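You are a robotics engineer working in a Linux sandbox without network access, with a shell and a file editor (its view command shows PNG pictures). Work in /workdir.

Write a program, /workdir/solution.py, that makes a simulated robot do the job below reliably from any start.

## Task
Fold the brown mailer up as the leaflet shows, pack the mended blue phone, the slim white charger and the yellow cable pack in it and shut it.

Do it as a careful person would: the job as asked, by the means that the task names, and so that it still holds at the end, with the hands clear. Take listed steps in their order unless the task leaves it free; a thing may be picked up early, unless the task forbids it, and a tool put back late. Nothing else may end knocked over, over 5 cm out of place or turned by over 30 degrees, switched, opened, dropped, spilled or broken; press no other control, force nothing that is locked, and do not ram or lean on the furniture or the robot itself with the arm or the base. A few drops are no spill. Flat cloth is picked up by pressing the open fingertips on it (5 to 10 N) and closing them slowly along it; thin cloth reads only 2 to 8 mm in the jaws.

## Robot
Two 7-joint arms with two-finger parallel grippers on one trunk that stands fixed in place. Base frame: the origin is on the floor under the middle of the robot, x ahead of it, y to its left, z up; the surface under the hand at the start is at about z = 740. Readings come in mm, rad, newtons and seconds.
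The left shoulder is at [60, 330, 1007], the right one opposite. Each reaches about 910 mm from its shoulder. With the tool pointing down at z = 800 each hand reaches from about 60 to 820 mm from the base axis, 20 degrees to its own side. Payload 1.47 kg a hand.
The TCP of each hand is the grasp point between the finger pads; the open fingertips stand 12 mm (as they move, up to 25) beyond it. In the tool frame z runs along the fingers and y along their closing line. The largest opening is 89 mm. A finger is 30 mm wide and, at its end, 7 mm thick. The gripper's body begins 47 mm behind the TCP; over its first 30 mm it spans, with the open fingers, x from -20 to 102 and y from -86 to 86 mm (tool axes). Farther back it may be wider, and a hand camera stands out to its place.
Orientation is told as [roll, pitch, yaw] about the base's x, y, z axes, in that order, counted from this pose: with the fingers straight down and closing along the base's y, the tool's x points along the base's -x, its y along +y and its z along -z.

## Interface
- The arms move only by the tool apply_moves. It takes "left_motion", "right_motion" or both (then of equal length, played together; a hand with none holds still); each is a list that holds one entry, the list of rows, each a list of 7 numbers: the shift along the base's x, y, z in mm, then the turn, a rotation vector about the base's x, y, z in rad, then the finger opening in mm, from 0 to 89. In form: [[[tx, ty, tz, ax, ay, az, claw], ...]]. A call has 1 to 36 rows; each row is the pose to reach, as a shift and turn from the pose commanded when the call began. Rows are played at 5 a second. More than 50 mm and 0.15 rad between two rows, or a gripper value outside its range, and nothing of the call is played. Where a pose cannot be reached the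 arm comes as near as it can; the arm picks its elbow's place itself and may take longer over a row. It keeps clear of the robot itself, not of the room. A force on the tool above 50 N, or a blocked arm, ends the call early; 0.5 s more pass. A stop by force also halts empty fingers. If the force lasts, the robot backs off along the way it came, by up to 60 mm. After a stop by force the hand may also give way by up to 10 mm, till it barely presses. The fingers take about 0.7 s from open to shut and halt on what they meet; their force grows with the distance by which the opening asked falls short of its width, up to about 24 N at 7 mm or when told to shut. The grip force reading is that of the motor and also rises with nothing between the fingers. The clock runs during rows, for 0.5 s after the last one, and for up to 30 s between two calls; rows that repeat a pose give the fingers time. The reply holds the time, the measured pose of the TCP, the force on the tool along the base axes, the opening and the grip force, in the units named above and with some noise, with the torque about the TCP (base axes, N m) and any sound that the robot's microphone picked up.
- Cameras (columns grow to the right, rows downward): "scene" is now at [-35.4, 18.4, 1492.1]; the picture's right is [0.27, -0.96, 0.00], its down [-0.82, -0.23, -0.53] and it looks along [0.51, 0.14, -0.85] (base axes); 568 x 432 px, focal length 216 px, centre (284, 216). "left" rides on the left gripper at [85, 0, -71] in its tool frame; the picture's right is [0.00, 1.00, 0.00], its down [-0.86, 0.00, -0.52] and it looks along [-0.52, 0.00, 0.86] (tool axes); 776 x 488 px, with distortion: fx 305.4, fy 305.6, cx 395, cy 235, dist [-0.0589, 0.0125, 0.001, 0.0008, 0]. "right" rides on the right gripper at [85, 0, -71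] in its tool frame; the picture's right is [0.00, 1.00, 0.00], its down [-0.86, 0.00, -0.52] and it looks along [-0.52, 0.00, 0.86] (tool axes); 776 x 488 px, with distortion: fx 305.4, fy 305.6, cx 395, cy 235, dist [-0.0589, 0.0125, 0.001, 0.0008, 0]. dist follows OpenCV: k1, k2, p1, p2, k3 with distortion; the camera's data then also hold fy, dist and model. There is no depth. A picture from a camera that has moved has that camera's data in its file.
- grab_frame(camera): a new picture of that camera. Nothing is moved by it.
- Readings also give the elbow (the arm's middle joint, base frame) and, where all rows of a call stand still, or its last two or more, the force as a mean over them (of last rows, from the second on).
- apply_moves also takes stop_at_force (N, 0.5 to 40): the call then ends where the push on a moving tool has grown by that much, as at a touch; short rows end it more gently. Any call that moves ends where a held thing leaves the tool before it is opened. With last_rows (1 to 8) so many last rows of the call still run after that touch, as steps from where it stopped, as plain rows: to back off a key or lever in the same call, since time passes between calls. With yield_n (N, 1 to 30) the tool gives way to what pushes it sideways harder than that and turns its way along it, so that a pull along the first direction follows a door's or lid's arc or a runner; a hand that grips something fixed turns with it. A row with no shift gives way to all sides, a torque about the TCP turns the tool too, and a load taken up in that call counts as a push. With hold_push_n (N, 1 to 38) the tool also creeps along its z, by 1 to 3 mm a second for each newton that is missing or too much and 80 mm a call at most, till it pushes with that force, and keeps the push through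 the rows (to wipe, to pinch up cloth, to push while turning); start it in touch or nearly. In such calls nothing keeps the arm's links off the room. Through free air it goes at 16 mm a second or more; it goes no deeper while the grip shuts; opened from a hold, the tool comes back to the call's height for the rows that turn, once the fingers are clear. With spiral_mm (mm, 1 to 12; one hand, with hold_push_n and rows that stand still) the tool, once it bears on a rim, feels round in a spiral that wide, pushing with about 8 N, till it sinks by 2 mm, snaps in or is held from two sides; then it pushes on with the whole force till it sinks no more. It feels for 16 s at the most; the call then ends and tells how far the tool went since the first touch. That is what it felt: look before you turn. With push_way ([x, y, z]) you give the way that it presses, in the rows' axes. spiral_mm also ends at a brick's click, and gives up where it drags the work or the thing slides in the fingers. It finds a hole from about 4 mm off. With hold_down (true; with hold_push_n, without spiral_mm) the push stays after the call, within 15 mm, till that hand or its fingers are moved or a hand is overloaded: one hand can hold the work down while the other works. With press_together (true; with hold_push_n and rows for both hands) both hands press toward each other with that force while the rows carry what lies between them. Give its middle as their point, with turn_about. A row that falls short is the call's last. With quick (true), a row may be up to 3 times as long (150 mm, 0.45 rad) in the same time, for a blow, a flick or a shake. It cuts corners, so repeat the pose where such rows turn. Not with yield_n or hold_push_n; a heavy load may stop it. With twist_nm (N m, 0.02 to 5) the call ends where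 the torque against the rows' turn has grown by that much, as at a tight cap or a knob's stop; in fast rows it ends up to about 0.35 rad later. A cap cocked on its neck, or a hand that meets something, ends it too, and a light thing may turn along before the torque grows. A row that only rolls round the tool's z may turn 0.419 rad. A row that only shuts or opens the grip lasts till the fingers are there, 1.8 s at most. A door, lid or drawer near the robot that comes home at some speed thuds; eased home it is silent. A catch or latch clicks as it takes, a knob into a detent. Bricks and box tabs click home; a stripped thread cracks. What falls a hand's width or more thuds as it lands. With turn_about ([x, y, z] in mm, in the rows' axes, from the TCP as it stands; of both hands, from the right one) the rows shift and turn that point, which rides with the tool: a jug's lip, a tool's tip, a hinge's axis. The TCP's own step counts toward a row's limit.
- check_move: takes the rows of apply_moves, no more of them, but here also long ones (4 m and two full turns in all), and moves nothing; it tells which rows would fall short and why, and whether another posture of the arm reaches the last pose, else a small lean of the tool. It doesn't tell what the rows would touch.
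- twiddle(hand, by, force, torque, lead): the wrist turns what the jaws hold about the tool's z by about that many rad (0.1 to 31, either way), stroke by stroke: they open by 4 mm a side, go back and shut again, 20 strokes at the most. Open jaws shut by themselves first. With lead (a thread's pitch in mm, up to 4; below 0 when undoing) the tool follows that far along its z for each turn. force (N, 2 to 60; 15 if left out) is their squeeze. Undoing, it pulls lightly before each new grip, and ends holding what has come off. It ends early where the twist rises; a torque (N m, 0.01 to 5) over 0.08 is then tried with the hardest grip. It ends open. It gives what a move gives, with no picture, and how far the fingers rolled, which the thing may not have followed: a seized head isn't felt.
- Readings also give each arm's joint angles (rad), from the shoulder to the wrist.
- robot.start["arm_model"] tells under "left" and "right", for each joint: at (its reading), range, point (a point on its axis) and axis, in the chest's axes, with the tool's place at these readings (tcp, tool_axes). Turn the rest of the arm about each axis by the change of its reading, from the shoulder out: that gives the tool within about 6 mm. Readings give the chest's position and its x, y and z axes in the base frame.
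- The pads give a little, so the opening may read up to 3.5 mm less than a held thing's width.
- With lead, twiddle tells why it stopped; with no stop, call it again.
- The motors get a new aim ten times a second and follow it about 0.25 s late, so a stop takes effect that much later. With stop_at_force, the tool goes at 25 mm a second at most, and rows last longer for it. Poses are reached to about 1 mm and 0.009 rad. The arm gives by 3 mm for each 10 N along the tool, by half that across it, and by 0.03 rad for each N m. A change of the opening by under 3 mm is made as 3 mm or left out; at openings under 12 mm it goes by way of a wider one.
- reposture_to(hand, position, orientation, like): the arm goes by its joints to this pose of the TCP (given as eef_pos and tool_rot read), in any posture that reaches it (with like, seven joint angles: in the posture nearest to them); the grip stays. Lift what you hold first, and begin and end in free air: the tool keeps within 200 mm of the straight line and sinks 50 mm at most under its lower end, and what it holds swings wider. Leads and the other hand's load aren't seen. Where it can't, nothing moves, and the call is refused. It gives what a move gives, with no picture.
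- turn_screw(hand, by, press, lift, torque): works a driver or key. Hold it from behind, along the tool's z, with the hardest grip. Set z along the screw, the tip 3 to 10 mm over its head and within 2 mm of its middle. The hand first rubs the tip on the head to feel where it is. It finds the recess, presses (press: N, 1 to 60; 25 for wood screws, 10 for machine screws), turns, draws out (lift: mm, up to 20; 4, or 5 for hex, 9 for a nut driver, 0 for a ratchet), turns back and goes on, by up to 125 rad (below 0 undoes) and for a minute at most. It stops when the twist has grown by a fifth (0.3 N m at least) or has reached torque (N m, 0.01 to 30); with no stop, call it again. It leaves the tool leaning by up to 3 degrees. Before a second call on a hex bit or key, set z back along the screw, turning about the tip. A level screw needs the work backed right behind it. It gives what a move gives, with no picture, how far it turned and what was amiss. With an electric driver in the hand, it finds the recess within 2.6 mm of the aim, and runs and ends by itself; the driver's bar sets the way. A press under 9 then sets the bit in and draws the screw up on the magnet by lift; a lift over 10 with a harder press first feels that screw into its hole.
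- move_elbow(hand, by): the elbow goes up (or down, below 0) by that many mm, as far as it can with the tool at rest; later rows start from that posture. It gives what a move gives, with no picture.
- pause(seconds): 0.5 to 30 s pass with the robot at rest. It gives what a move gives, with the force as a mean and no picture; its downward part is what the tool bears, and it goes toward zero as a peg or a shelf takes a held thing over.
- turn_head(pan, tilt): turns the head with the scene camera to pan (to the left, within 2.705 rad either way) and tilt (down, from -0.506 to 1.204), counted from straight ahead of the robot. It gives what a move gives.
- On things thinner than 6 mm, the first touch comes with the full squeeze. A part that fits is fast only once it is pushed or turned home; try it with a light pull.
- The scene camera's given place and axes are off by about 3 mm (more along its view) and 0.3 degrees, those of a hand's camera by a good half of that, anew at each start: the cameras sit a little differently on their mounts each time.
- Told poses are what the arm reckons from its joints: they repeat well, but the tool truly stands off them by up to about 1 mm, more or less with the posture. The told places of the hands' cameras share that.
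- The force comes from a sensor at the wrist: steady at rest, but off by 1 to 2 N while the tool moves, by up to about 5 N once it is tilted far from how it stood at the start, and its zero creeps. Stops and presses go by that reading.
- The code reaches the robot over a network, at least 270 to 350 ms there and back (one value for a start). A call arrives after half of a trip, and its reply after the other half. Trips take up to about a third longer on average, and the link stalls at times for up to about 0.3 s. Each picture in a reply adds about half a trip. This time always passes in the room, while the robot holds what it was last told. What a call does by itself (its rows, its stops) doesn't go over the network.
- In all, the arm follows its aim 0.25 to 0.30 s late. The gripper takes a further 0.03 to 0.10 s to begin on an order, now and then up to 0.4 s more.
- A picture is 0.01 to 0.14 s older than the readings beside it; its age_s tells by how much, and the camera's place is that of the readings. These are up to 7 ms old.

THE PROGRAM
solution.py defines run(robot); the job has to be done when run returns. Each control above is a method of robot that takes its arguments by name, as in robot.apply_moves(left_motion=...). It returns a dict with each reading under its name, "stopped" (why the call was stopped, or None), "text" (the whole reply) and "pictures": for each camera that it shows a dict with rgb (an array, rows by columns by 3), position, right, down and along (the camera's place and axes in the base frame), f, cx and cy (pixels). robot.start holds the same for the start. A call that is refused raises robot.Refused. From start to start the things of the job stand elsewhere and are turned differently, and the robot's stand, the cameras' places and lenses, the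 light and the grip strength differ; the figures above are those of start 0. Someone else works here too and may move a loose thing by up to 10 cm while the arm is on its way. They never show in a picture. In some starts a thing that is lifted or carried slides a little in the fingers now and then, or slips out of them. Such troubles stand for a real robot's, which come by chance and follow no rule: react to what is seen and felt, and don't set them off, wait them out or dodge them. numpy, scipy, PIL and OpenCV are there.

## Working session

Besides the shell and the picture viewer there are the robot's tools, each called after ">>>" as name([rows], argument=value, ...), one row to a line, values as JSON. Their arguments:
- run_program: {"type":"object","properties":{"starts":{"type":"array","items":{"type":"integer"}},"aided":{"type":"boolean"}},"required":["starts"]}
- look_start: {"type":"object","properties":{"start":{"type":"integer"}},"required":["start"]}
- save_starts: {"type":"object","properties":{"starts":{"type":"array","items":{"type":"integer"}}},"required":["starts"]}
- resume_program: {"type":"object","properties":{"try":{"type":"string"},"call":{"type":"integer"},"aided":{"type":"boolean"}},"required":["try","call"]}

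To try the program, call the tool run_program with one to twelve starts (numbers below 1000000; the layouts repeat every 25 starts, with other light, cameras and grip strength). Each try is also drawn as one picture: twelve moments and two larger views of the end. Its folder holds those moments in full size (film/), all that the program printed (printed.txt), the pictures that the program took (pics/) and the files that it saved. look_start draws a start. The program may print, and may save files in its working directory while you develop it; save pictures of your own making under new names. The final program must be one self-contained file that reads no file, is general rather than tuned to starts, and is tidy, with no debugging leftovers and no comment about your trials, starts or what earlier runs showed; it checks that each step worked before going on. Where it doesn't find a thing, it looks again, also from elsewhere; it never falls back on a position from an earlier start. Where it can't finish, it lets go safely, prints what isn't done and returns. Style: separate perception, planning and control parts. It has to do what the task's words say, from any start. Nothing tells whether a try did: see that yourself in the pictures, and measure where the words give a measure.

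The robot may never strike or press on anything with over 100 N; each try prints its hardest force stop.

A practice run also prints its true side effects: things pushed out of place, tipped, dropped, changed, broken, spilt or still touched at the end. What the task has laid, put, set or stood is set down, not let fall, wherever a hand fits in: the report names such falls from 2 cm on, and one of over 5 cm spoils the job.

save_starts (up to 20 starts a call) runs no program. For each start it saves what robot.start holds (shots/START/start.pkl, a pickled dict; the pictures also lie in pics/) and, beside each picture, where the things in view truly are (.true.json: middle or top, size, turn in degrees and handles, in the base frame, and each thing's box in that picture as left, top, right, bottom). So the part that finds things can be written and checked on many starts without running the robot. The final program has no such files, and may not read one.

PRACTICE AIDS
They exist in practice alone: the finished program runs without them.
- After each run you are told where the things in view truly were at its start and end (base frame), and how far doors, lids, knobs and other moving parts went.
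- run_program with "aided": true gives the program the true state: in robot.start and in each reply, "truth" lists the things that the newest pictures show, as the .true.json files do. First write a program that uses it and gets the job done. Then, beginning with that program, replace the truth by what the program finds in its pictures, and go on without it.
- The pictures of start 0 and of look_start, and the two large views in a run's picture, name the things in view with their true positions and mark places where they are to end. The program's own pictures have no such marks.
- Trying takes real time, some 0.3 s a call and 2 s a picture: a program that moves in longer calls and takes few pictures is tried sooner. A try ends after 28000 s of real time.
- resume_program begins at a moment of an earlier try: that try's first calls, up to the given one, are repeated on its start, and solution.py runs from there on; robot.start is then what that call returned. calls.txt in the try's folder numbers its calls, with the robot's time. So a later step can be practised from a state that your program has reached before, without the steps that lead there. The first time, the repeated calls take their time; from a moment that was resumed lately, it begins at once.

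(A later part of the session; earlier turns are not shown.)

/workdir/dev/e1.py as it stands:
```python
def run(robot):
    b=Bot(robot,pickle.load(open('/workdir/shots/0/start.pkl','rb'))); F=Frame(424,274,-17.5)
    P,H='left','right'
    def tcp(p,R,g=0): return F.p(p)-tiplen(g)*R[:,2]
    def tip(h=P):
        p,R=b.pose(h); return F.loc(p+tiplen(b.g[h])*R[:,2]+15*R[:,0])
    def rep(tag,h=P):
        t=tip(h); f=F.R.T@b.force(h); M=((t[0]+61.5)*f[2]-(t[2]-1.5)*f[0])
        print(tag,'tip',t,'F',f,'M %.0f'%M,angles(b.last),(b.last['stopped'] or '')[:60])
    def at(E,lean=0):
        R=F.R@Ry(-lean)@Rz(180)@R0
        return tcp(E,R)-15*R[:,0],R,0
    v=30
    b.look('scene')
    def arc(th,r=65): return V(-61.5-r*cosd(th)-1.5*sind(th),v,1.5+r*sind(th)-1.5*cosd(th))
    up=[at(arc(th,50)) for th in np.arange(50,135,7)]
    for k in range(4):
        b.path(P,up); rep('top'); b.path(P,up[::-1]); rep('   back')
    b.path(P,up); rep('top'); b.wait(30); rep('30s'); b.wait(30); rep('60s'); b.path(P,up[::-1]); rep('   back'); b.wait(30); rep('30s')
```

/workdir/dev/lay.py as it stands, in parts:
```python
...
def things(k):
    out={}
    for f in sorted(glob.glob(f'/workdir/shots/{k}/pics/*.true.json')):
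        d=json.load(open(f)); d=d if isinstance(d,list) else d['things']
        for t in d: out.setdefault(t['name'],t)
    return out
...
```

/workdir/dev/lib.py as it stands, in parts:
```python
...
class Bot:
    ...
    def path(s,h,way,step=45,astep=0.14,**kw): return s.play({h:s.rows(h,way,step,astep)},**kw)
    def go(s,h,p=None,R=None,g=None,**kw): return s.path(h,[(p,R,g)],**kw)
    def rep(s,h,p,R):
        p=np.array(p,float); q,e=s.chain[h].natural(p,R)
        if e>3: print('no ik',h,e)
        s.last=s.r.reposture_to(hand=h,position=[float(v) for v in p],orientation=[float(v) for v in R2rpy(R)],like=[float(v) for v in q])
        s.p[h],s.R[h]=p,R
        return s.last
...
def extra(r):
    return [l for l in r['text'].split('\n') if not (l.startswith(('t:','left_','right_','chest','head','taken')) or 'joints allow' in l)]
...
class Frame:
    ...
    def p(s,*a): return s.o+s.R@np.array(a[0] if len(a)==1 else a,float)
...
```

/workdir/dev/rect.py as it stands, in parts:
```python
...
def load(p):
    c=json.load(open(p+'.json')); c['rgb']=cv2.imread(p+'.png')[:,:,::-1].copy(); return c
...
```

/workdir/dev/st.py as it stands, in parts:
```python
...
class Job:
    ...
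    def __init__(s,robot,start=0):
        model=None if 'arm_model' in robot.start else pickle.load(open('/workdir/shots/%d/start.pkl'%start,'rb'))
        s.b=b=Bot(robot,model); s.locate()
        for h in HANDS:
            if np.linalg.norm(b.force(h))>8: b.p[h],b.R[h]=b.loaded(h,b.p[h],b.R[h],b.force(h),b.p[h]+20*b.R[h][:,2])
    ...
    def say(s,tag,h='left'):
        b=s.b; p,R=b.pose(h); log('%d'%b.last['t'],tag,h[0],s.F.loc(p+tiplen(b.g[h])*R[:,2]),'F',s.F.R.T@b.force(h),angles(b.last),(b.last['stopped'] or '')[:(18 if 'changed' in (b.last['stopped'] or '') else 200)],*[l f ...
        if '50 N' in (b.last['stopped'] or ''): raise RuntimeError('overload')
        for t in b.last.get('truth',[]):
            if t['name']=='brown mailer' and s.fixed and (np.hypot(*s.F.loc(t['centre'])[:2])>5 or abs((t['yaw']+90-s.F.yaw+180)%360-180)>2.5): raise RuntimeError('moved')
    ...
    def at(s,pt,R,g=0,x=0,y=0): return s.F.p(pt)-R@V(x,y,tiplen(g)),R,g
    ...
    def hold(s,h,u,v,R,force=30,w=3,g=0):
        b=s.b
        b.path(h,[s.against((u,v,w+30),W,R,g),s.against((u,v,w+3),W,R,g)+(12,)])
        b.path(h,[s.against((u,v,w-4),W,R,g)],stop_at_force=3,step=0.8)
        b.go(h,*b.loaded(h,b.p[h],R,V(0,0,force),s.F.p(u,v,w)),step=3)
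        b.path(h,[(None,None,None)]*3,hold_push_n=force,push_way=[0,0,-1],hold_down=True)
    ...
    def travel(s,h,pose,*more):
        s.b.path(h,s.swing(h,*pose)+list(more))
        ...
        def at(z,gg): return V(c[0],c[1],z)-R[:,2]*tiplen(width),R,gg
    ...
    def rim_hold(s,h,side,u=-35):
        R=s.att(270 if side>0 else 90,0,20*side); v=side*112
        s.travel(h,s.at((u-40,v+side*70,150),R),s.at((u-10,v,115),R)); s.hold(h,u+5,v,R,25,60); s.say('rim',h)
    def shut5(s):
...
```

```bash
cd /workdir; ./ll 061; cat runs/061_start0/printed.txt
```

```text
744 rim r [ -68.6 -161.9  100.5] F [ 0.4  1.9 -0.1] llw=95.4 rlw=93.4 @484,175,741 y-24 t0 
751 at flap l [ 62.7  39.4 226.8] F [-1.1 -0.4  0.1] lid=-1.4 llw=95.4 rlw=93.4 @484,175,741 y-24 t0 
753 pinched l [ 62.7  35.1 222.7] F [-0.9 -0.7  0.1] llw=95.4 rlw=93.4 @484,175,741 y-24 t0 
2.7
755 30 l [ 44.4  35.5 218.4] F [-1.4 -0.4  0.2] lid=10.6 llw=95.3 rlw=93.4 tf=15.9 @512,163,743 y-24 t2 
757 60 l [ 31.6  35.  204.4] F [-1.3  0.1 -0.1] lid=11.6 llw=95.3 rlw=93.4 tf=44.6 @515,161,743 y-24 t2 
759 90 l [ 26.6  34.4 185.7] F [-1.9  0.5 -1.2] lid=12.1 llw=95.3 rlw=93.4 tf=74.6 @516,160,743 y-24 t2 
761 100 l [ 27.3  34.7 179.6] F [-1.7 -0.4 -0.6] lid=11.9 llw=95.3 rlw=93.4 tf=84.6 @516,160,743 y-24 t2 
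765 flap l [ -7.1  84.1 234.6] F [-1.2  0.1 -0.3] lid=1.0 llw=95.2 rlw=93.3 tf=42.0 @510,164,741 y-23 t0 
flap ALL lid=1.0 llw=95.2 rlw=93.3 510,164,741 y-23 t0
778 cap l [ 33.9   0.3 178.1] F [ 0.7 -0.8  0.9] lid=8.9 llw=95.2 rlw=93.3 tf=41.5 @510,164,741 y-23 t0 
780 25 l [-16.8  -0.1 168.5] F [ 0.9 -0.6  0.6] lid=6.2 llw=95.1 rlw=93.2 tf=41.3 @460,186,742 y-24 t0 
783 53 l [-46.1   0.  148. ] F [ 3.8 -0.4 16.8] lid=11.6 llw=95.0 rlw=93.1 tf=44.7 @440,195,741 y-24 t0 
784 narrowed l [-32.3  -0.  143.6] F [ 5.8  0.1 18.5] lid=2.2 llw=95.0 rlw=93.1 tf=56.8 @438,195,741 y-24 t0 
786 (53, 52, 44, 90) l [-33.3  -0.4 132.1] F [ 4.5 -2.3 14.3] lid=5.1 llw=95.0 rlw=93.1 tf=73.3 @436,196,741 y-24 t0 
74.5
788 (53, 70, 44, 85) l [-35.2   1.  122.4] F [-1.9 -1.1 12.1] lid=5.1 llw=95.0 rlw=93.1 tf=87.1 @432,199,741 y-24 t0 
68.9
789 (53, 88, 44, 80) l [-27.8   0.6 118.5] F [-0.8 -1.7 14.3] lid=6.3 llw=95.0 rlw=93.1 tf=93.4 @432,199,741 y-24 t0 
68.3
791 (53, 104, 43, 75) l [-19.7   0.9 116.7] F [-0.9 -0.9 18.2] lid=5.4 llw=95.0 rlw=93.1 tf=98.5 @432,199,741 y-24 t0 
68.3
792 (54, 118, 42, 72) l [-12.8   0.9 114.8] F [-1.8 -1.2 21.9] lid=4.7 llw=95.0 rlw=93.1 tf=103.7 @432,199,742 y-24 t0 
68.3
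794 (59, 118, 41, 72) l [-13.4   1.1 113.5] F [-3.  -1.  29.7] lid=7.9 llw=95.0 rlw=93.1 tf=105.7 @432,199,742 y-24 t0 
68.3
795 (64, 114, 39, 72) l [-14.5   1.  112. ] F [-4.  -0.4 37.8] lid=11.5 llw=95.0 rlw=93.1 tf=106.4 @432,199,743 y-24 t1 
68.9
797 (69, 109, 35, 72) l [-22.3   1.2  93.5] F [ 2.6 -0.8 14.4] lid=52.8 llw=95.0 rlw=93.1 tf=88.3 @437,197,766 y-24 t24 
70.4
799 opened l [-28.7   1.2  99.7] F [ 5.8 -1.5 19.3] lid=54.0 llw=95.0 rlw=93.1 tf=76.7 @437,197,768 y-24 t26 
805 86 l [-28.2   2.1  89.4] F [-1.4 -1.6 44.1] lid=67.0 llw=95.0 rlw=93.1 tf=80.1 @437,198,769 y-24 t27 
808 above l [-38.5   0.7 114. ] F [ 1.6 -1.1  7.9] lid=18.7 llw=95.0 rlw=93.1 tf=103.9 @405,210,758 y-24 t15 
812 down l [-33.3   1.   83.2] F [ 2.   0.1 38.9] lid=61.2 llw=95.0 rlw=93.1 tf=107.6 @394,215,790 y-24 t54 
814 pressed shut l [-36.5   0.3  85.6] F [ 4.1 -0.5 10.4] lid=58.9 llw=95.0 rlw=93.1 tf=106.0 @391,217,789 y-24 t52 
821 clear l [-19.9 200.6 169.5] F [ 0.6 -0.3 -2.4] lid=2.7 llw=95.0 rlw=93.1 tf=109.1 @503,386,799 y-24 t3 
end ALL llw=95.0 rlw=93.1 tf=109.0 504,386,797 y-24 t2
!! 734.4 r as the arm can: row 17 (row 17: joint 3, 5 at its end (1 is at the shoulder); short by 4.0 mm and 0.122 rad)
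!! 735.5 ar as the arm can: row 1 (row 1: joint 3, 5 at its end (1 is at the shoulder); short by 10.0 mm and 0.052 rad)
!! 742.0 r as the arm can: row 28 (row 28: joint 3, 5 at its end (1 is at the shoulder); short by 3.0 mm and 0.035 rad)
!! 743.2  far as the arm can: row 2 (row 2: joint 3, 5 at its end (1 is at the shoulder); short by 3.0 mm and 0.07 rad)
```

```bash
cd /workdir; python3 - <<'EOF'
import pickle,numpy as np
np.set_printoptions(suppress=True,precision=2)
s=pickle.load(open('shots/0/start.pkl','rb'))
for h in ('left','right'):
    m=s['arm_model'][h]; print(h); print(np.array(m['range']).T); print(np.array(m['at'])); print(np.array(m['point'])); print(np.array(m['axis']))
s=open('dev/st.py').read()
s=s.replace("*[l for l in extra(b.last) if 'stop' not in l])","*[l for l in extra(b.last) if 'stop' not in l],'q',np.array(b.last[h+'_joint angles']))")
s=s.replace("s.travel(h,s.at((u-40,v+side*70,150),R),s.at((u-10,v,115),R)); s.hold(h,u+5,v,R,25,60)","s.say('before',h); s.b.go(h,*s.at((u-20,v+side*130,210),s.b.R[h])); s.say('before',h); s.b.rep(h,*s.at((u-20,v+side*130,210),R)[:2]); s.say('after',h); s.b.path(h,[s.at((u,v+side*20,120),R)]); s.hold(h,u+5,v,R,25,60)")
s=s.replace("        if '50 N' in (b.last['stopped']","        if 'out of reach' in b.last['text']: raise RuntimeError('reach')\n        if '50 N' in (b.last['stopped']")
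open('dev/st.py','w').write(s)
EOF
./mk
```

```text
left
[[-3.05 -2.02 -3.05 -0.05 -3.05 -1.66 -3.05]
 [ 3.05  2.06  3.05  3.16  3.05  3.11  3.05]]
[ 1.31 -0.32 -1.03  2.14 -0.29  1.19 -2.72]
[[ 60.  330.    0. ]
 [ 60.  330.    0. ]
 [ 36.7 418.7 278.3]
 [ 86.7 405.2 286.8]
 [411.1 284.3 227.6]
 [411.1 284.3 227.6]
 [480.4 253.2 130.6]]
[[ 0.    0.   -1.  ]
 [ 0.97  0.25  0.  ]
 [ 0.08 -0.3  -0.95]
 [ 0.29  0.92 -0.27]
 [-0.85  0.38  0.37]
 [ 0.41  0.91  0.  ]
 [ 0.   -0.    1.  ]]
right
[[-3.05 -2.02 -3.05 -0.05 -3.05 -1.66 -3.05]
 [ 3.05  2.06  3.05  3.16  3.05  3.11  3.05]]
[ 0.5   0.03  0.1   1.96 -0.    1.16 -2.55]
[[  60.  -330.     0. ]
 [  60.  -330.     0. ]
 [  66.5 -326.5  292.9]
 [ 110.  -297.1  291.6]
 [ 395.8 -104.1  225.2]
 [ 395.8 -104.1  225.2]
 [ 458.8  -61.5  128.2]]
[[ 0.    0.    1.  ]
 [-0.48  0.88  0.  ]
 [ 0.02  0.01  1.  ]
 [-0.56  0.83  0.  ]
 [ 0.76  0.51 -0.4 ]
 [-0.56  0.83  0.  ]
 [ 0.    0.   -1.  ]]
```

>>> resume_program(try="059_start0", call=288, aided=true)

```text
start 0: the program ran to its end; ended at 853 s after 49 calls; force stops 0; side effects: none; picture: runs/062_start0/film.png
truly, at the start (base frame, mm): brown mailer middle [423.0, 274.0, 741.0], turned -108.0 degrees; mended blue phone middle [585.0, -119.0, 754.0], turned 172.0 degrees; brown mailer inside top [427.0, 273.0, 743.0], turned -108.0 degrees; slim white charger middle [491.0, -106.0, 754.0], turned 172.0 degrees; yellow cable pack middle [406.0, -95.0, 754.0], turned 82.0 degrees; small job board middle [486.0, -106.0, 759.0], turned 82.0 degrees; brown mailer back wall middle [513.0, 246.0, 741.0], turned to -0.0 degrees (shut 90.0, open 0.0); brown mailer lid middle [601.0, 218.0, 741.0], turned to -0.0 degrees (shut 90.0, open 0.0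); brown mailer right back ear middle [474.0, 125.0, 741.0], turned to 0.0 degrees (shut 90.0, open 0.0); brown mailer left back ear middle [550.0, 368.0, 741.0], turned to 0.0 degrees (shut 90.0, open 0.0); brown mailer right outer wall middle [383.0, 144.0, 741.0], turned to 0.0 degrees (shut 90.0, open 0.0); brown mailer left outer wall middle [464.0, 404.0, 741.0], turned to 0.0 degrees (shut 90.0, open 0.0); brown mailer front wall middle [334.0, 302.0, 741.0], turned to 0.0 degrees (shut 90.0, open 0.0); brown mailer right inner wall middle [361.0, 77.0, 741.0], turned to 0.0 degrees (shut 90.0, open 0.0); brown mailer right lid wing middle [567.0, 107.0, 741.0], turned to 0.0 degrees (shut 90.0, open 0.0); brown mailer left lid wing middle [637.0, 329.0, 741.0], turned to 0.0 degrees (shut 90.0, open 0.0)
truly, at the end (base frame, mm): brown mailer left wall top middle [524.0, 267.0, 807.0], turned to 89.4 degrees (shut 90.0, open 0.0); brown mailer right wall top middle [443.0, 84.0, 807.0], turned to 89.1 degrees (shut 90.0, open 0.0); brown mailer right outer wall middle [441.0, 81.0, 774.0], turned to 89.6 degrees (shut 90.0, open 0.0); brown mailer left outer wall middle [526.0, 270.0, 774.0], turned to 89.6 degrees (shut 90.0, open 0.0); brown mailer right inner wall middle [444.0, 88.0, 775.0], turned to 90.3 degrees (shut 90.0, open 0.0); brown mailer right lid wing middle [447.0, 93.0, 780.0], turned to 93.3 degrees (shut 90.0, open 0.0); brown mailer left lid wing middle [521.0, 257.0, 780.0], turned to 95.2 degrees (shut 90.0, open 0.0); brown mailer left inner wall middle [523.0, 264.0, 775.0], turned to 90.0 degrees (shut 90.0, open 0.0); brown mailer lid middle [484.0, 175.0, 804.0], turned to 91.5 degrees (shut 90.0, open 0.0); brown mailer front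 wall middle [427.0, 201.0, 774.0], turned to 89.4 degrees (shut 90.0, open 0.0); small job board middle [486.0, -106.0, 759.0], turned 82.0 degrees; brown mailer back wall middle [539.0, 151.0, 774.0], turned to 90.7 degrees (shut 90.0, open 0.0); mailer leaflet middle [868.0, 231.0, 873.0], turned -111.0 degrees
truly, parts that move: brown mailer back wall turns from 90 (shut) to 0 (open) degrees: -0 at the start, -0 to 91.2 on the way, 90.7 at the end; brown mailer lid turns from 90 (shut) to 0 (open) degrees: -0 at the start, -1.4 to 91.5 on the way, 91.5 at the end; brown mailer right back ear turns from 90 (shut) to 0 (open) degrees: 0 at the start, 0 to 90 on the way, 90 at the end; brown mailer left back ear turns from 90 (shut) to 0 (open) degrees: 0 at the start, 0 to 89.6 on the way, 89.6 at the end; brown mailer right outer wall turns from 90 (shut) to 0 (open) degrees: 0 at the start, 0 to 90.4 on the way, 89.6 at the end; brown mailer left outer wall turns from 90 (shut) to 0 (open) degrees: 0 at the start, 0 to 89.6 on the way, 89.6 at the end; brown mailer front wall turns from 90 (shut) to 0 (open) degrees: 0 at the start, 0 to 89.6 on the way, 89.4 at the end; brown mailer right inner wall turns from 90 (shut) to 0 (open) degrees: 0 at the start, 0 to 90.3 on the way, 90.3 at the end
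```

```bash
cd /workdir; ./ll 062 | sed -E 's/[lr]lw=[0-9.]* //g'; cat runs/062_start0/printed.txt
```

```text
729 before r [ -94.1 -198.9  129.6] F [ 1.   4.1 -1. ] @484,175,741 y-24 t0  q [-0.5 -0.6  1.7  2.3  2.9 -0.3  2.8]
731 before r [ -55.5 -240.5  209.6] F [ 0.7  4.  -0.8] lid=-1.4 @484,175,741 y-24 t0  q [ 0.  -0.4  1.1  2.4  2.8 -0.5  2.7]
735 after r [ -55.4 -241.9  210.4] F [0.6 1.7 0.3] lid=-1.4 @484,175,741 y-24 t0  q [ 0.7 -0.5  0.   2.6  0.2  0.7  2.6]
744 rim r [ -29.5 -111.4   64. ] F [ 0.3 -0.2 24.5] lid=-1.4 @484,175,741 y-24 t0  q [0.7 0.3 0.1 2.3 0.3 0.3 2.6]
751 at flap l [ 62.   38.8 226.5] F [-0.9 -0.4  0.2] lid=-1.3 @484,175,741 y-24 t0  q [ 2.2 -0.7 -2.   1.6  0.1  1.4  1.3]
753 pinched l [ 62.2  35.3 222.6] F [-0.7  0.3  1.9] @484,175,741 y-24 t0  q [ 2.2 -0.7 -2.   1.6  0.1  1.4  1.3]
2.7
755 30 l [ 43.6  35.3 218.1] F [-2.4 -0.2  1.6] lid=1.5 tf=27.9 @484,175,741 y-24 t0  q [ 1.7 -0.7 -1.6  2.1  0.3  0.9  0.8]
757 60 l [ 30.4  35.1 204.8] F [-2.4  0.4 -0.4] lid=1.5 tf=58.5 @484,175,741 y-24 t0  q [ 1.5 -1.  -1.5  2.5  0.3  0.5  0.2]
759 90 l [ 26.1  35.  186.4] F [-2.5  0.9  0.1] lid=1.2 tf=89.2 @484,175,741 y-24 t0  q [ 1.5 -1.5 -1.8  2.5  0.2  0.4 -0.3]
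760 100 l [ 27.2  35.  179.9] F [-3.3 -0.   0.3] lid=1.0 tf=99.6 @484,174,741 y-24 t0  q [ 1.4 -1.7 -1.8  2.5  0.1  0.4 -0.5]
764 flap l [ -7.   84.1 234.6] F [-1.3  0.2 -0.6] tf=50.2 @484,175,741 y-24 t0  q [ 1.3 -0.9 -1.5  2.4  0.3  0.7  0.3]
flap ALL tf=50.2 484,175,741 y-24 t0
776 cap l [ 33.8   0.3 177. ] F [-0.5 -0.4 -0.1] tf=50.2 @484,175,741 y-24 t0  q [ 2.7 -0.6 -2.1  1.6 -0.4  1.6  1.8]
779 25 l [-15.5  -0.3 168. ] F [ 2.1 -0.7  0.4] lid=21.3 tf=50.1 @484,175,741 y-24 t0  q [ 2.5 -0.4 -2.   1.9 -0.3  1.5  1.8]
782 53 l [-52.9   0.1 139.6] F [ 0.5 -0.8  1.7] lid=50.7 tf=50.1 @484,175,741 y-24 t0  q [ 2.4 -0.3 -2.   2.1 -0.3  1.3  1.8]
783 narrowed l [-40.8   0.2 134.6] F [-0.2 -0.4  2.2] lid=50.6 tf=49.7 @484,175,741 y-24 t0  q [ 2.5 -0.4 -2.   2.  -0.3  1.4  1.8]
784 (53, 52, 44, 90) l [-41.7   0.1 125.3] F [ 0.9 -0.8  1. ] lid=50.8 tf=55.2 @484,175,741 y-24 t0  q [ 2.2  0.  -1.8  2.3  0.   1.   1.5]
66.5
786 (53, 70, 44, 85) l [-38.2   0.3 117.6] F [-0.6 -1.   1.2] lid=51.2 tf=71.1 @484,175,741 y-24 t0  q [ 2.3  0.2 -2.   2.4  0.3  0.8  1.3]
66.5
787 (53, 88, 44, 80) l [-32.3  -0.1 111.1] F [-1.9  0.6  1.6] lid=51.5 tf=86.1 @484,175,741 y-24 t0  q [ 2.4  0.3 -2.   2.5  0.5  0.6  1.1]
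63.9
789 (53, 104, 43, 75) l [-25.1  -0.  106.2] F [-2.6 -0.5  2. ] lid=52.0 tf=102.4 @484,175,741 y-24 t0  q [ 2.4  0.3 -2.   2.6  0.5  0.5  1.1]
56.4
792 (54, 118, 42, 72) l [-18.8  -0.  103.3] F [-3.4  0.8  3.3] lid=52.7 tf=117.3 @484,175,741 y-24 t0  q [ 2.4  0.3 -2.   2.6  0.6  0.4  1. ]
48.5
793 (59, 118, 41, 72) l [-20.7   0.1  96.5] F [-1.7  0.6  2.6] lid=57.1 tf=118.0 @485,175,741 y-24 t0  q [ 2.5  0.2 -2.1  2.7  0.7  0.3  0.9]
48.8
795 (64, 114, 39, 72) l [-23.7   0.1  90.6] F [-1.4  0.5  3.4] lid=61.7 tf=116.4 @485,175,741 y-24 t0  q [ 2.6  0.2 -2.1  2.7  0.8  0.2  0.9]
49.1
797 (69, 109, 35, 72) l [-27.9   0.   83.6] F [-1.   0.6  1.6] lid=66.6 tf=110.1 @485,175,741 y-24 t0  q [ 2.5  0.2 -2.1  2.7  0.8  0.2  0.9]
52.4
798 opened l [-38.8   0.4  87.7] F [ 2.2 -0.   2. ] lid=66.5 tf=103.8 @485,175,741 y-24 t0  q [ 2.3  0.2 -1.9  2.5  0.4  0.6  1.2]
805 86 l [-45.9   0.2  67. ] F [0.2 0.3 2.4] lid=85.0 tf=94.3 @483,176,741 y-24 t0  q [ 2.2  0.1 -1.8  2.6  0.3  0.5  1.2]
807 above l [-42.    0.  109.8] F [-0.4 -0.1 -0.1] lid=85.0 tf=94.2 @483,176,741 y-24 t0  q [ 2.2  0.2 -1.9  2.4  0.3  0.8  1.3]
811 down l [-41.8  -0.   65.6] F [-0.4  0.2  1.6] lid=90.3 tf=89.4 @483,176,741 y-24 t0  q [ 2.1 -0.1 -1.8  2.4 -0.2  0.7  1.7]
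814 pressed shut l [-41.2   0.2  63.9] F [-2.6 -0.3  9.2] lid=91.5 tf=88.1 @483,176,741 y-24 t0  q [ 2.2 -0.2 -1.8  2.4 -0.2  0.7  1.7]
820 clear l [-19.3 199.8 170. ] F [ 0.1 -0.4 -0.1] lid=91.5 @483,176,741 y-24 t0  q [ 2.  -0.2 -2.1  2.  -0.2  1.   1.2]
end ALL lid=91.5 tf=88.1 lid=91.5 
```

```bash
cd /workdir; cat dev/mont.py dev/rect.py dev/lay.py; ls shots/3 shots/3/pics; python3 dev/mont.py /tmp/m.png 5 0.6 $(for k in $(seq 0 24); do ls shots/$k/pics/*scene.png; done); nproc; free -g | head -2
```

```text
import sys
from PIL import Image
out=sys.argv[1]; cols=int(sys.argv[2]); sc=float(sys.argv[3]); fs=sys.argv[4:]
ims=[]
for f in fs:
    im=Image.open(f).convert('RGB')
    if f.endswith('_left.png') or f.endswith('_right.png'): im=im.rotate(180)
    ims.append(im.resize((int(im.width*sc),int(im.height*sc)),Image.LANCZOS))
w=max(i.width for i in ims);h=max(i.height for i in ims)
W=Image.new('RGB',(w*cols,h*((len(ims)+cols-1)//cols)))
from PIL import ImageDraw
for i,im in enumerate(ims):
    ImageDraw.Draw(im).text((3,3),fs[i].split('/')[-1],fill=(255,255,0))
    W.paste(im,((i%cols)*w,(i//cols)*h))
W.save(out)
import cv2,json,numpy as np
def load(p):
    c=json.load(open(p+'.json')); c['rgb']=cv2.imread(p+'.png')[:,:,::-1].copy(); return c
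def proj(c,P):
    d=np.asarray(P,float)-np.array(c['position'])
    z=d@np.array(c['along']); x=d@np.array(c['right'])/z; y=d@np.array(c['down'])/z
    if c.get('dist') is not None:
        k1,k2,p1,p2,k3=c['dist']; r2=x*x+y*y; k=1+k1*r2+k2*r2*r2+k3*r2**3
        x,y=x*k+2*p1*x*y+p2*(r2+2*x*x), y*k+p1*(r2+2*y*y)+2*p2*x*y
    return np.stack([c['f']*x+c['cx'],c.get('fy',c['f'])*y+c['cy']],-1)
def rect(c,o,a,u0,u1,v0,v1,z,s):
    U,V=np.meshgrid(np.arange(u1,u0,-1/s),np.arange(v1,v0,-1/s),indexing='ij')
    P=np.stack([o[0]+U*np.cos(a)-V*np.sin(a),o[1]+U*np.sin(a)+V*np.cos(a),np.full_like(U,z)],-1)
    m=proj(c,P).astype(np.float32)
    return cv2.remap(c['rgb'],m[...,0],m[...,1],cv2.INTER_CUBIC)
import json,glob,pickle,numpy as np
def things(k):
    out={}
    for f in sorted(glob.glob(f'/workdir/shots/{k}/pics/*.true.json')):
        d=json.load(open(f)); d=d if isinstance(d,list) else d['things']
        for t in d: out.setdefault(t['name'],t)
    return out
if __name__=='__main__':
  for k in range(25):
    T=things(k); m=T['brown mailer']; yaw=(m['yaw']+90+180)%360-180; c,s=np.cos(np.radians(yaw)),np.sin(np.radians(yaw))
    def loc(p): d=np.array(p[:2])-m['centre'][:2]; return '(%4d,%4d)'%(c*d[0]+s*d[1],-s*d[0]+c*d[1])
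    b=T.get('small job board')
    print(k,m['centre'][:2],'yaw %4d'%yaw,'dR %d dL %d'%(np.hypot(m['centre'][0]-60,m['centre'][1]+330),np.hypot(m['centre'][0]-60,m['centre'][1]-330)),'tray',b['centre'][:2],loc(b['centre']),'rel %4d'%((b['yaw']-yaw+180)%360-180),[ (n.split()[-1],loc(t['centre'])) for n,t in T.items() if 'centre' in t and not n.startswith(('brown','small job','mended','slim','yellow'))][:3])
shots/3:
pics
start.pkl

shots/3/pics:
000_left.json
000_left.png
000_left.true.json
000_right.json
000_right.png
000_right.true.json
000_scene.json
000_scene.png
000_scene.true.json
2
               total        used        free      shared  buff/cache   available
Mem:               3           0           3           0           0           3
```

View /tmp/m.png

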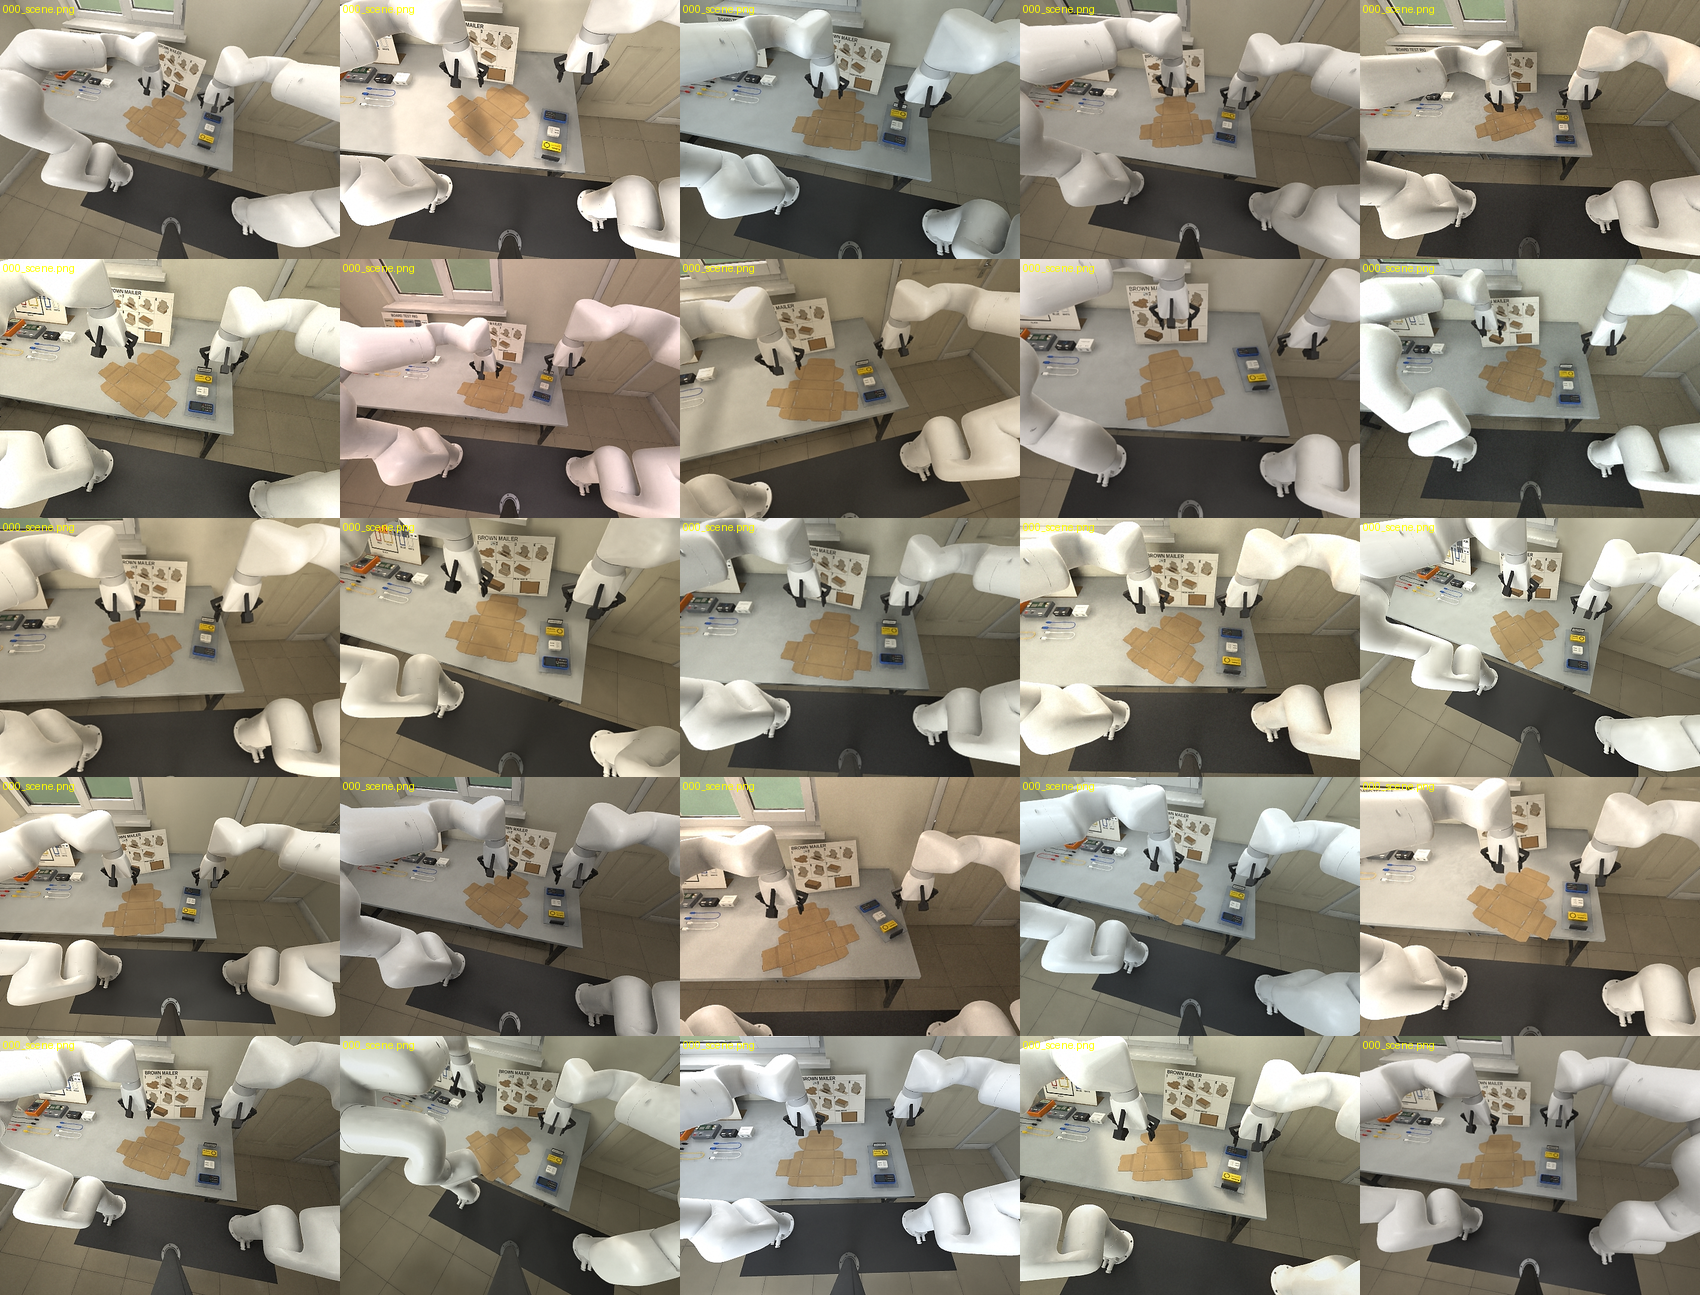

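```bash
cd /workdir; python3 dev/mont.py /tmp/m.png 3 0.75 shots/1/pics/000_left.png shots/1/pics/000_right.png shots/6/pics/000_left.png shots/6/pics/000_right.png shots/23/pics/000_right.png shots/17/pics/000_right.png shots/14/pics/000_right.png shots/16/pics/000_right.png shots/2/pics/000_right.png; python3 - <<'EOF'
import sys; sys.path.insert(0,'dev')
from lay import things
import pickle,numpy as np
from collections import Counter
C=Counter()
for k in range(40):
    T=things(k)
    for n in ('brown mailer','mended blue phone','slim white charger','yellow cable pack','small job board','brown mailer lid','brown mailer left lid wing'):
        if n in T: C[(n,tuple(T[n]['size']))]+=1
for k,v in sorted(C.items()): print(k,v)
for k in range(0,25):
    s=pickle.load(open(f'shots/{k}/start.pkl','rb')); T=things(k)
    m=T['brown mailer']; b=T['small job board']; L=T.get('mailer leaflet',{'centre':[0,0]})
    print(k,m['centre'],(m['yaw']+270)%360-180,'tray',b['centre'][:2],b['yaw'],'leaf',L['centre'][:2],'L',np.round(s['left_eef_pos']),'R',np.round(s['right_eef_pos']),np.round(s['left_tool_rot'],1),np.round(s['chest position']))
EOF
```

```text
Traceback (most recent call last):
  File "<stdin>", line 9, in <module>
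KeyError: 'size'
```

View /tmp/m.png

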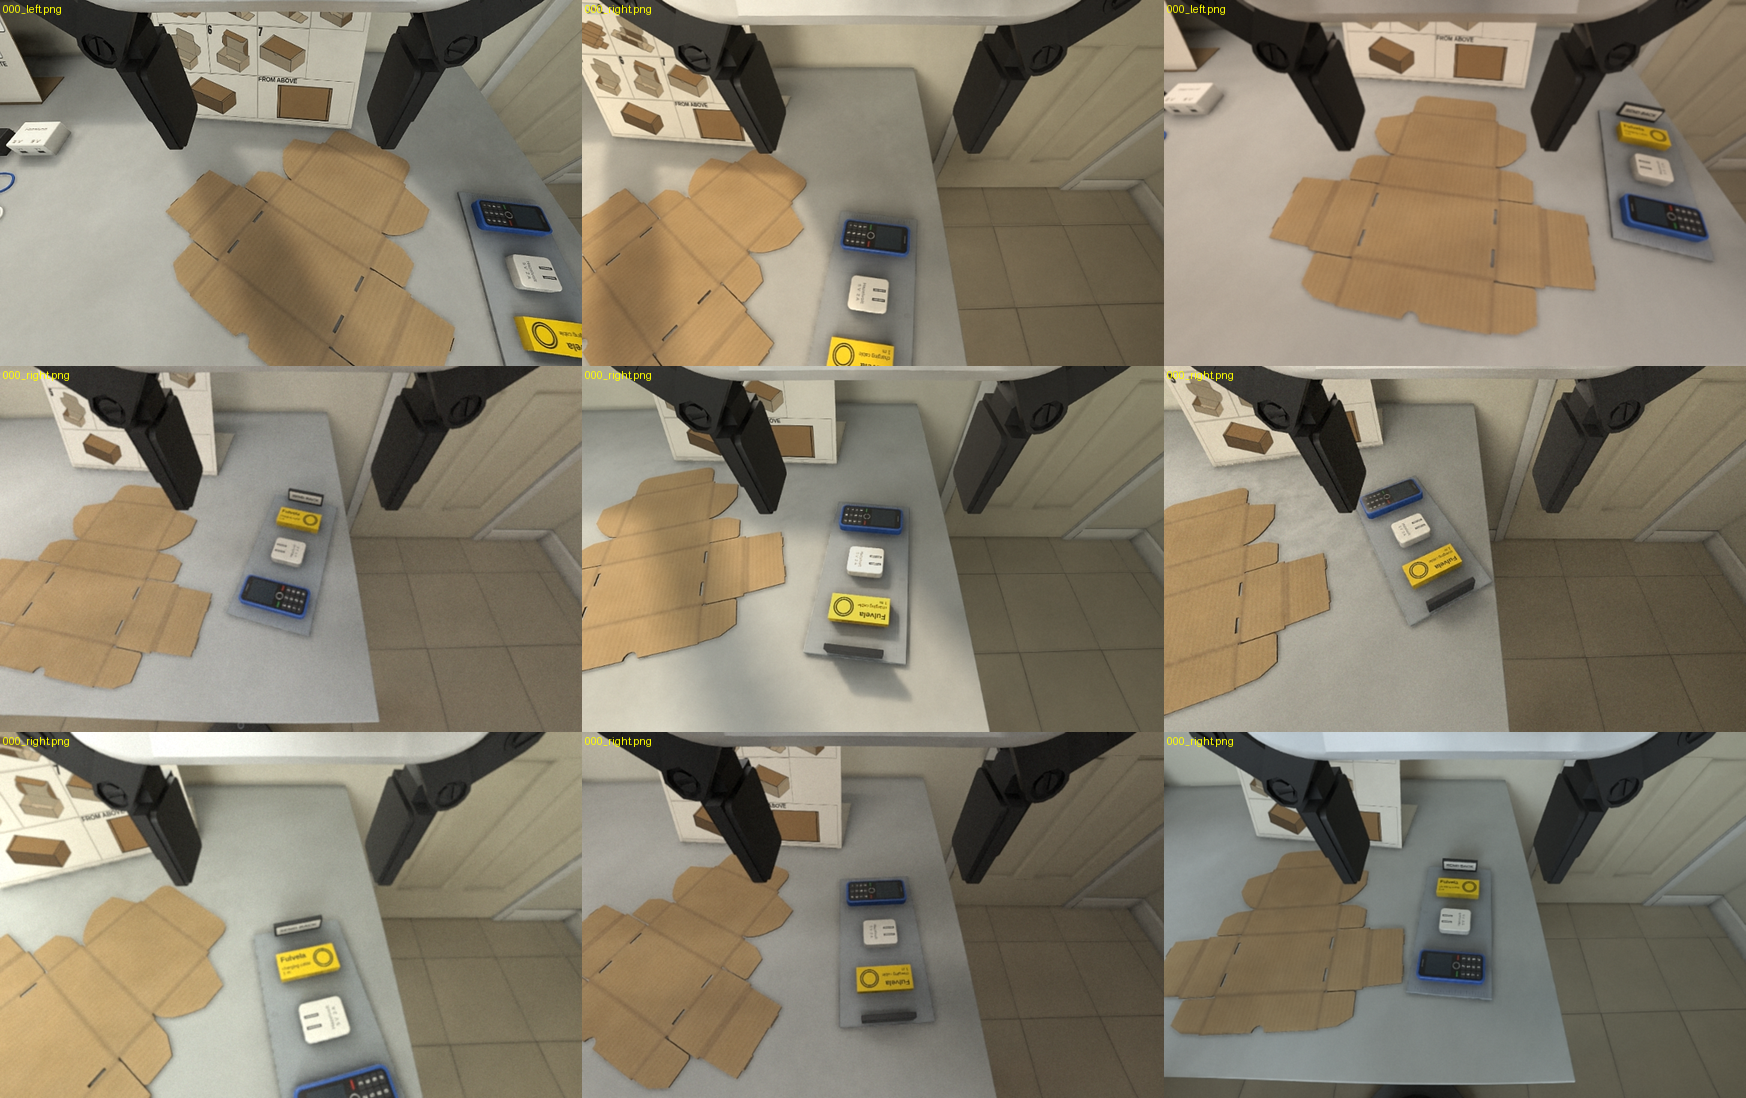

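```bash
cd /workdir; python3 - <<'EOF'
import sys; sys.path.insert(0,'dev')
from lay import things
import pickle,numpy as np
from collections import Counter
C=Counter()
for k in range(40):
    T=things(k)
    for n in ('brown mailer','mended blue phone','slim white charger','yellow cable pack','small job board','mailer leaflet'):
        if n in T: C[(n,tuple(T[n].get('size',())))]+=1
for k,v in sorted(C.items()): print(k,v)
for k in range(0,25):
    s=pickle.load(open(f'shots/{k}/start.pkl','rb')); T=things(k)
    m=T['brown mailer']; b=T['small job board']; L=T.get('mailer leaflet',{'centre':[0,0],'yaw':0})
    print(k,*map(int,m['centre'][:2]),int((m['yaw']+270)%360-180),'tray',*map(int,b['centre'][:2]),int(b['yaw']),'leaf',*map(int,L['centre'][:2]),int(L['yaw']),'L',*map(int,s['left_eef_pos']),'R',*map(int,s['right_eef_pos']),'ch',*map(int,s['chest position']))
EOF
```

```text
('brown mailer', (206.0, 123.0, 3.0)) 40
('mailer leaflet', (420.0, 193.0, 265.0)) 1
('mended blue phone', (54.0, 120.0, 16.0)) 40
('slim white charger', (50.0, 60.0, 17.0)) 40
('small job board', (150.0, 300.0, 38.0)) 36
('yellow cable pack', (90.0, 40.0, 16.0)) 40
0 423 274 -18 tray 486 -106 82 leaf 0 0 0 L 480 253 987 R 458 -61 985 ch 0 0 1006
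1 411 195 -35 tray 384 -174 82 leaf 0 0 0 L 412 209 1038 R 429 -174 1076 ch 0 0 1006Traceback (most recent call last):
  File "<stdin>", line 13, in <module>
KeyError: 'small job board'
```

```bash
cd /workdir; python3 - <<'EOF'
import sys; sys.path.insert(0,'dev')
from lay import things
import pickle,numpy as np
for k in range(0,25):
    s=pickle.load(open(f'shots/{k}/start.pkl','rb')); T=things(k)
    m=T['brown mailer']; b=T['slim white charger']; p=T['mended blue phone']; c=T['yellow cable pack']
    print(k,*map(int,m['centre'][:2]),int((m['yaw']+270)%360-180),'ch',*map(int,b['centre'][:2]),int(b['yaw']),'ph',*map(int,p['centre'][:2]),'ca',*map(int,c['centre'][:2]),'L',*map(int,s['left_eef_pos']),'R',*map(int,s['right_eef_pos']),'z',int(m['centre'][2]),int(s['chest position'][2]))
EOF
```

```text
0 423 274 -18 ch 491 -106 172 ph 585 -119 ca 406 -95 L 480 253 987 R 458 -61 985 z 741 1006
1 411 195 -35 ch 389 -175 172 ph 483 -187 ca 304 -163 L 412 209 1038 R 429 -174 1076 z 741 1006
2 437 198 4 ch 519 -140 -5 ph 424 -132 ca 603 -147 L 418 196 1029 R 368 -131 1072 z 741 1006
3 433 170 15 ch 506 -156 -5 ph 412 -147 ca 591 -163 L 438 149 1056 R 443 -133 1022 z 741 1007
4 588 164 25 ch 540 -210 0 ph 445 -210 ca 625 -210 L 443 133 1028 R 424 -185 1077 z 741 1007
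5 466 295 -26 ch 490 -60 0 ph 395 -60 ca 575 -60 L 373 274 1082 R 453 -92 995 z 741 1006
6 475 199 -9 ch 576 -187 -15 ph 485 -162 ca 658 -210 L 430 169 996 R 424 -183 1069 z 741 1007
7 461 63 -17 ch 490 -260 0 ph 395 -260 ca 575 -260 L 447 120 1017 R 455 -323 990 z 741 1006
8 364 95 19 ch 569 -301 -172 ph 663 -287 ca 485 -313 L 489 82 1062 R 449 -369 988 z 741 1007
9 477 114 -16 ch 440 -210 0 ph 345 -210 ca 525 -210 L 612 239 976 R 431 -263 1052 z 741 1006
10 452 147 26 ch 559 -231 -14 ph 468 -208 ca 642 -253 L 437 151 1059 R 398 -235 1077 z 741 1007
11 403 263 5 ch 439 -62 11 ph 346 -79 ca 523 -46 L 362 287 1082 R 382 -87 1082 z 741 1006
12 358 142 -6 ch 437 -201 -2 ph 342 -197 ca 522 -204 L 429 173 1046 R 471 -185 979 z 741 1006
13 380 162 -32 ch 408 -221 173 ph 502 -233 ca 323 -210 L 431 167 1024 R 426 -179 1011 z 741 1006
14 375 297 -35 ch 420 -98 12 ph 327 -118 ca 503 -79 L 388 251 1082 R 460 -45 1013 z 741 1007
15 374 223 6 ch 506 -122 170 ph 599 -138 ca 422 -107 L 397 236 1050 R 432 -163 1021 z 741 1007
16 477 239 -25 ch 556 -160 -176 ph 651 -155 ca 471 -166 L 430 171 1053 R 442 -137 1056 z 741 1006
17 459 187 21 ch 637 -174 -150 ph 720 -127 ca 563 -216 L 407 218 1057 R 467 -243 1017 z 741 1007
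18 415 277 -13 ch 475 -139 -5 ph 381 -130 ca 560 -147 L 397 238 1050 R 448 -112 1006 z 741 1007
19 421 146 -25 ch 485 -196 178 ph 580 -199 ca 400 -192 L 443 131 1021 R 425 -182 1004 z 741 1007
20 403 200 -13 ch 390 -160 0 ph 295 -160 ca 475 -160 L 472 249 1009 R 434 -160 1054 z 741 1007
21 343 337 -25 ch 390 -60 0 ph 295 -60 ca 475 -60 L 422 436 1083 R 462 27 1003 z 741 1006
22 388 185 -1 ch 390 -210 0 ph 295 -210 ca 475 -210 L 428 175 1014 R 481 -258 1003 z 741 1007
23 518 274 14 ch 557 -109 174 ph 651 -119 ca 472 -99 L 369 278 1077 R 448 -113 1026 z 741 1006
24 374 274 11 ch 440 -60 0 ph 345 -60 ca 525 -60 L 416 289 1036 R 509 -44 1030 z 741 1006
```

```bash
cd /workdir; cat runs/*/log.txt runs/*/printed.txt 2>/dev/null | grep -oE "(stopped|heard|out of reach|leant|slid|slip|the (left|right) [a-z]+ (leant|touched|met))[^\[]*" | sed -E 's/[0-9]+(\.[0-9]+)?/N/g' | sort | uniq -c | sort -rn | cut -c1-330 | head -30; cat lf lg
```

```text
     30 stopped in row N (
     20 out of reach, approached as far as the arm can: row N (row N: the arm would meet the other arm; short by N mm and N rad)']
     12 out of reach, approached as far as the arm can: row N (row N: the arm would meet the robot's body; short by N mm and N rad)"]
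      9 stopped in row N (right hand): the force on the tool changed by as much as was asked; the commanded pose now lies on the row's line, as far along as the tool got
      9 stopped in row N (left hand): the force on the tool changed by as much as was asked; the commanded pose now lies on the row's line, as far along as the tool got"]
      6 stopped in row N (left hand): the force on the tool changed by as much
      5 stopped in row N 
      4 stopped in row N (left hand): the force on the tool changed 
      3 out of reach, approached as far as the arm can: row N (row N: the arm would meet the other arm; short by N mm and N rad) the right wrist leant on something, up to N N
      3 out of reach, approached as far as the arm can: row N (row N: the arm is stretched; short by N mm and N rad)']
      3 heard: click, click
      2 stopped in row N (right hand): the force on the tool changed
      2 stopped in row N (le
      2 out of reach, approached as far as the arm can: row N (row N: the arm is stretched; short by N mm and N rad)
      2 out of reach, approached as far as the arm can: row N (row N: joint N at its end (N is at the shoulder); short by N mm and N rad)']
      1 the left forearm leant on something, up to N N
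      1 stopped'] or ''): raise RuntimeError('overload')
      1 stopped in row N (right hand): the held thing left the tool; the commanded pose is now the measured one
      1 stopped in row N (right hand): the force on the tool passed its limit at N N (the readings are from after the stop); the commanded pose is now the measured one']
      1 stopped in row N (right hand): the force on the tool passed
      1 stopped in row N (right hand): the force on the tool changed by as much as was asked; the commanded pose now lies on the row's line, as far along as the tool got"]
      1 stopped in row N (right hand): the arm was blocked; the commanded pose is now the measured one
      1 stopped in row N (left hand): the held thing left the tool; the commanded pose is now the measured one
      1 stopped in row N (left hand): the force on the tool passed its limit at N N (the readings are from after the stop); the commanded pose is now the measured one
      1 stopped in row N (left hand): the force on the tool passed i
      1 out of reach, approached as far as the arm can: row N (row N: joint N, N at its end (N is at the shoulder); short by N mm and N rad)
      1 out of reach, approached as far as the arm can: row N (row N: joint N at its end (N is at the shoulder); short by N mm and N rad)
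#!/bin/bash
./lg $1 ${2:-1} ${3:-260} | sed 's/[lr]lw=[0-9.-]* //g; s/[lr][fb]e=[0-9.]* //g; s/ lid=[01].[0-9]//' | grep -vE '^[0-9]* (ear|held|follow|table|pressed|edge) '
#!/bin/bash
# lg run [from] : show log
cd /workdir; f=$(find runs/$1* -name log.txt | head -1); cut -c1-${3:-170} $f | tail -n +${2:-1}
```

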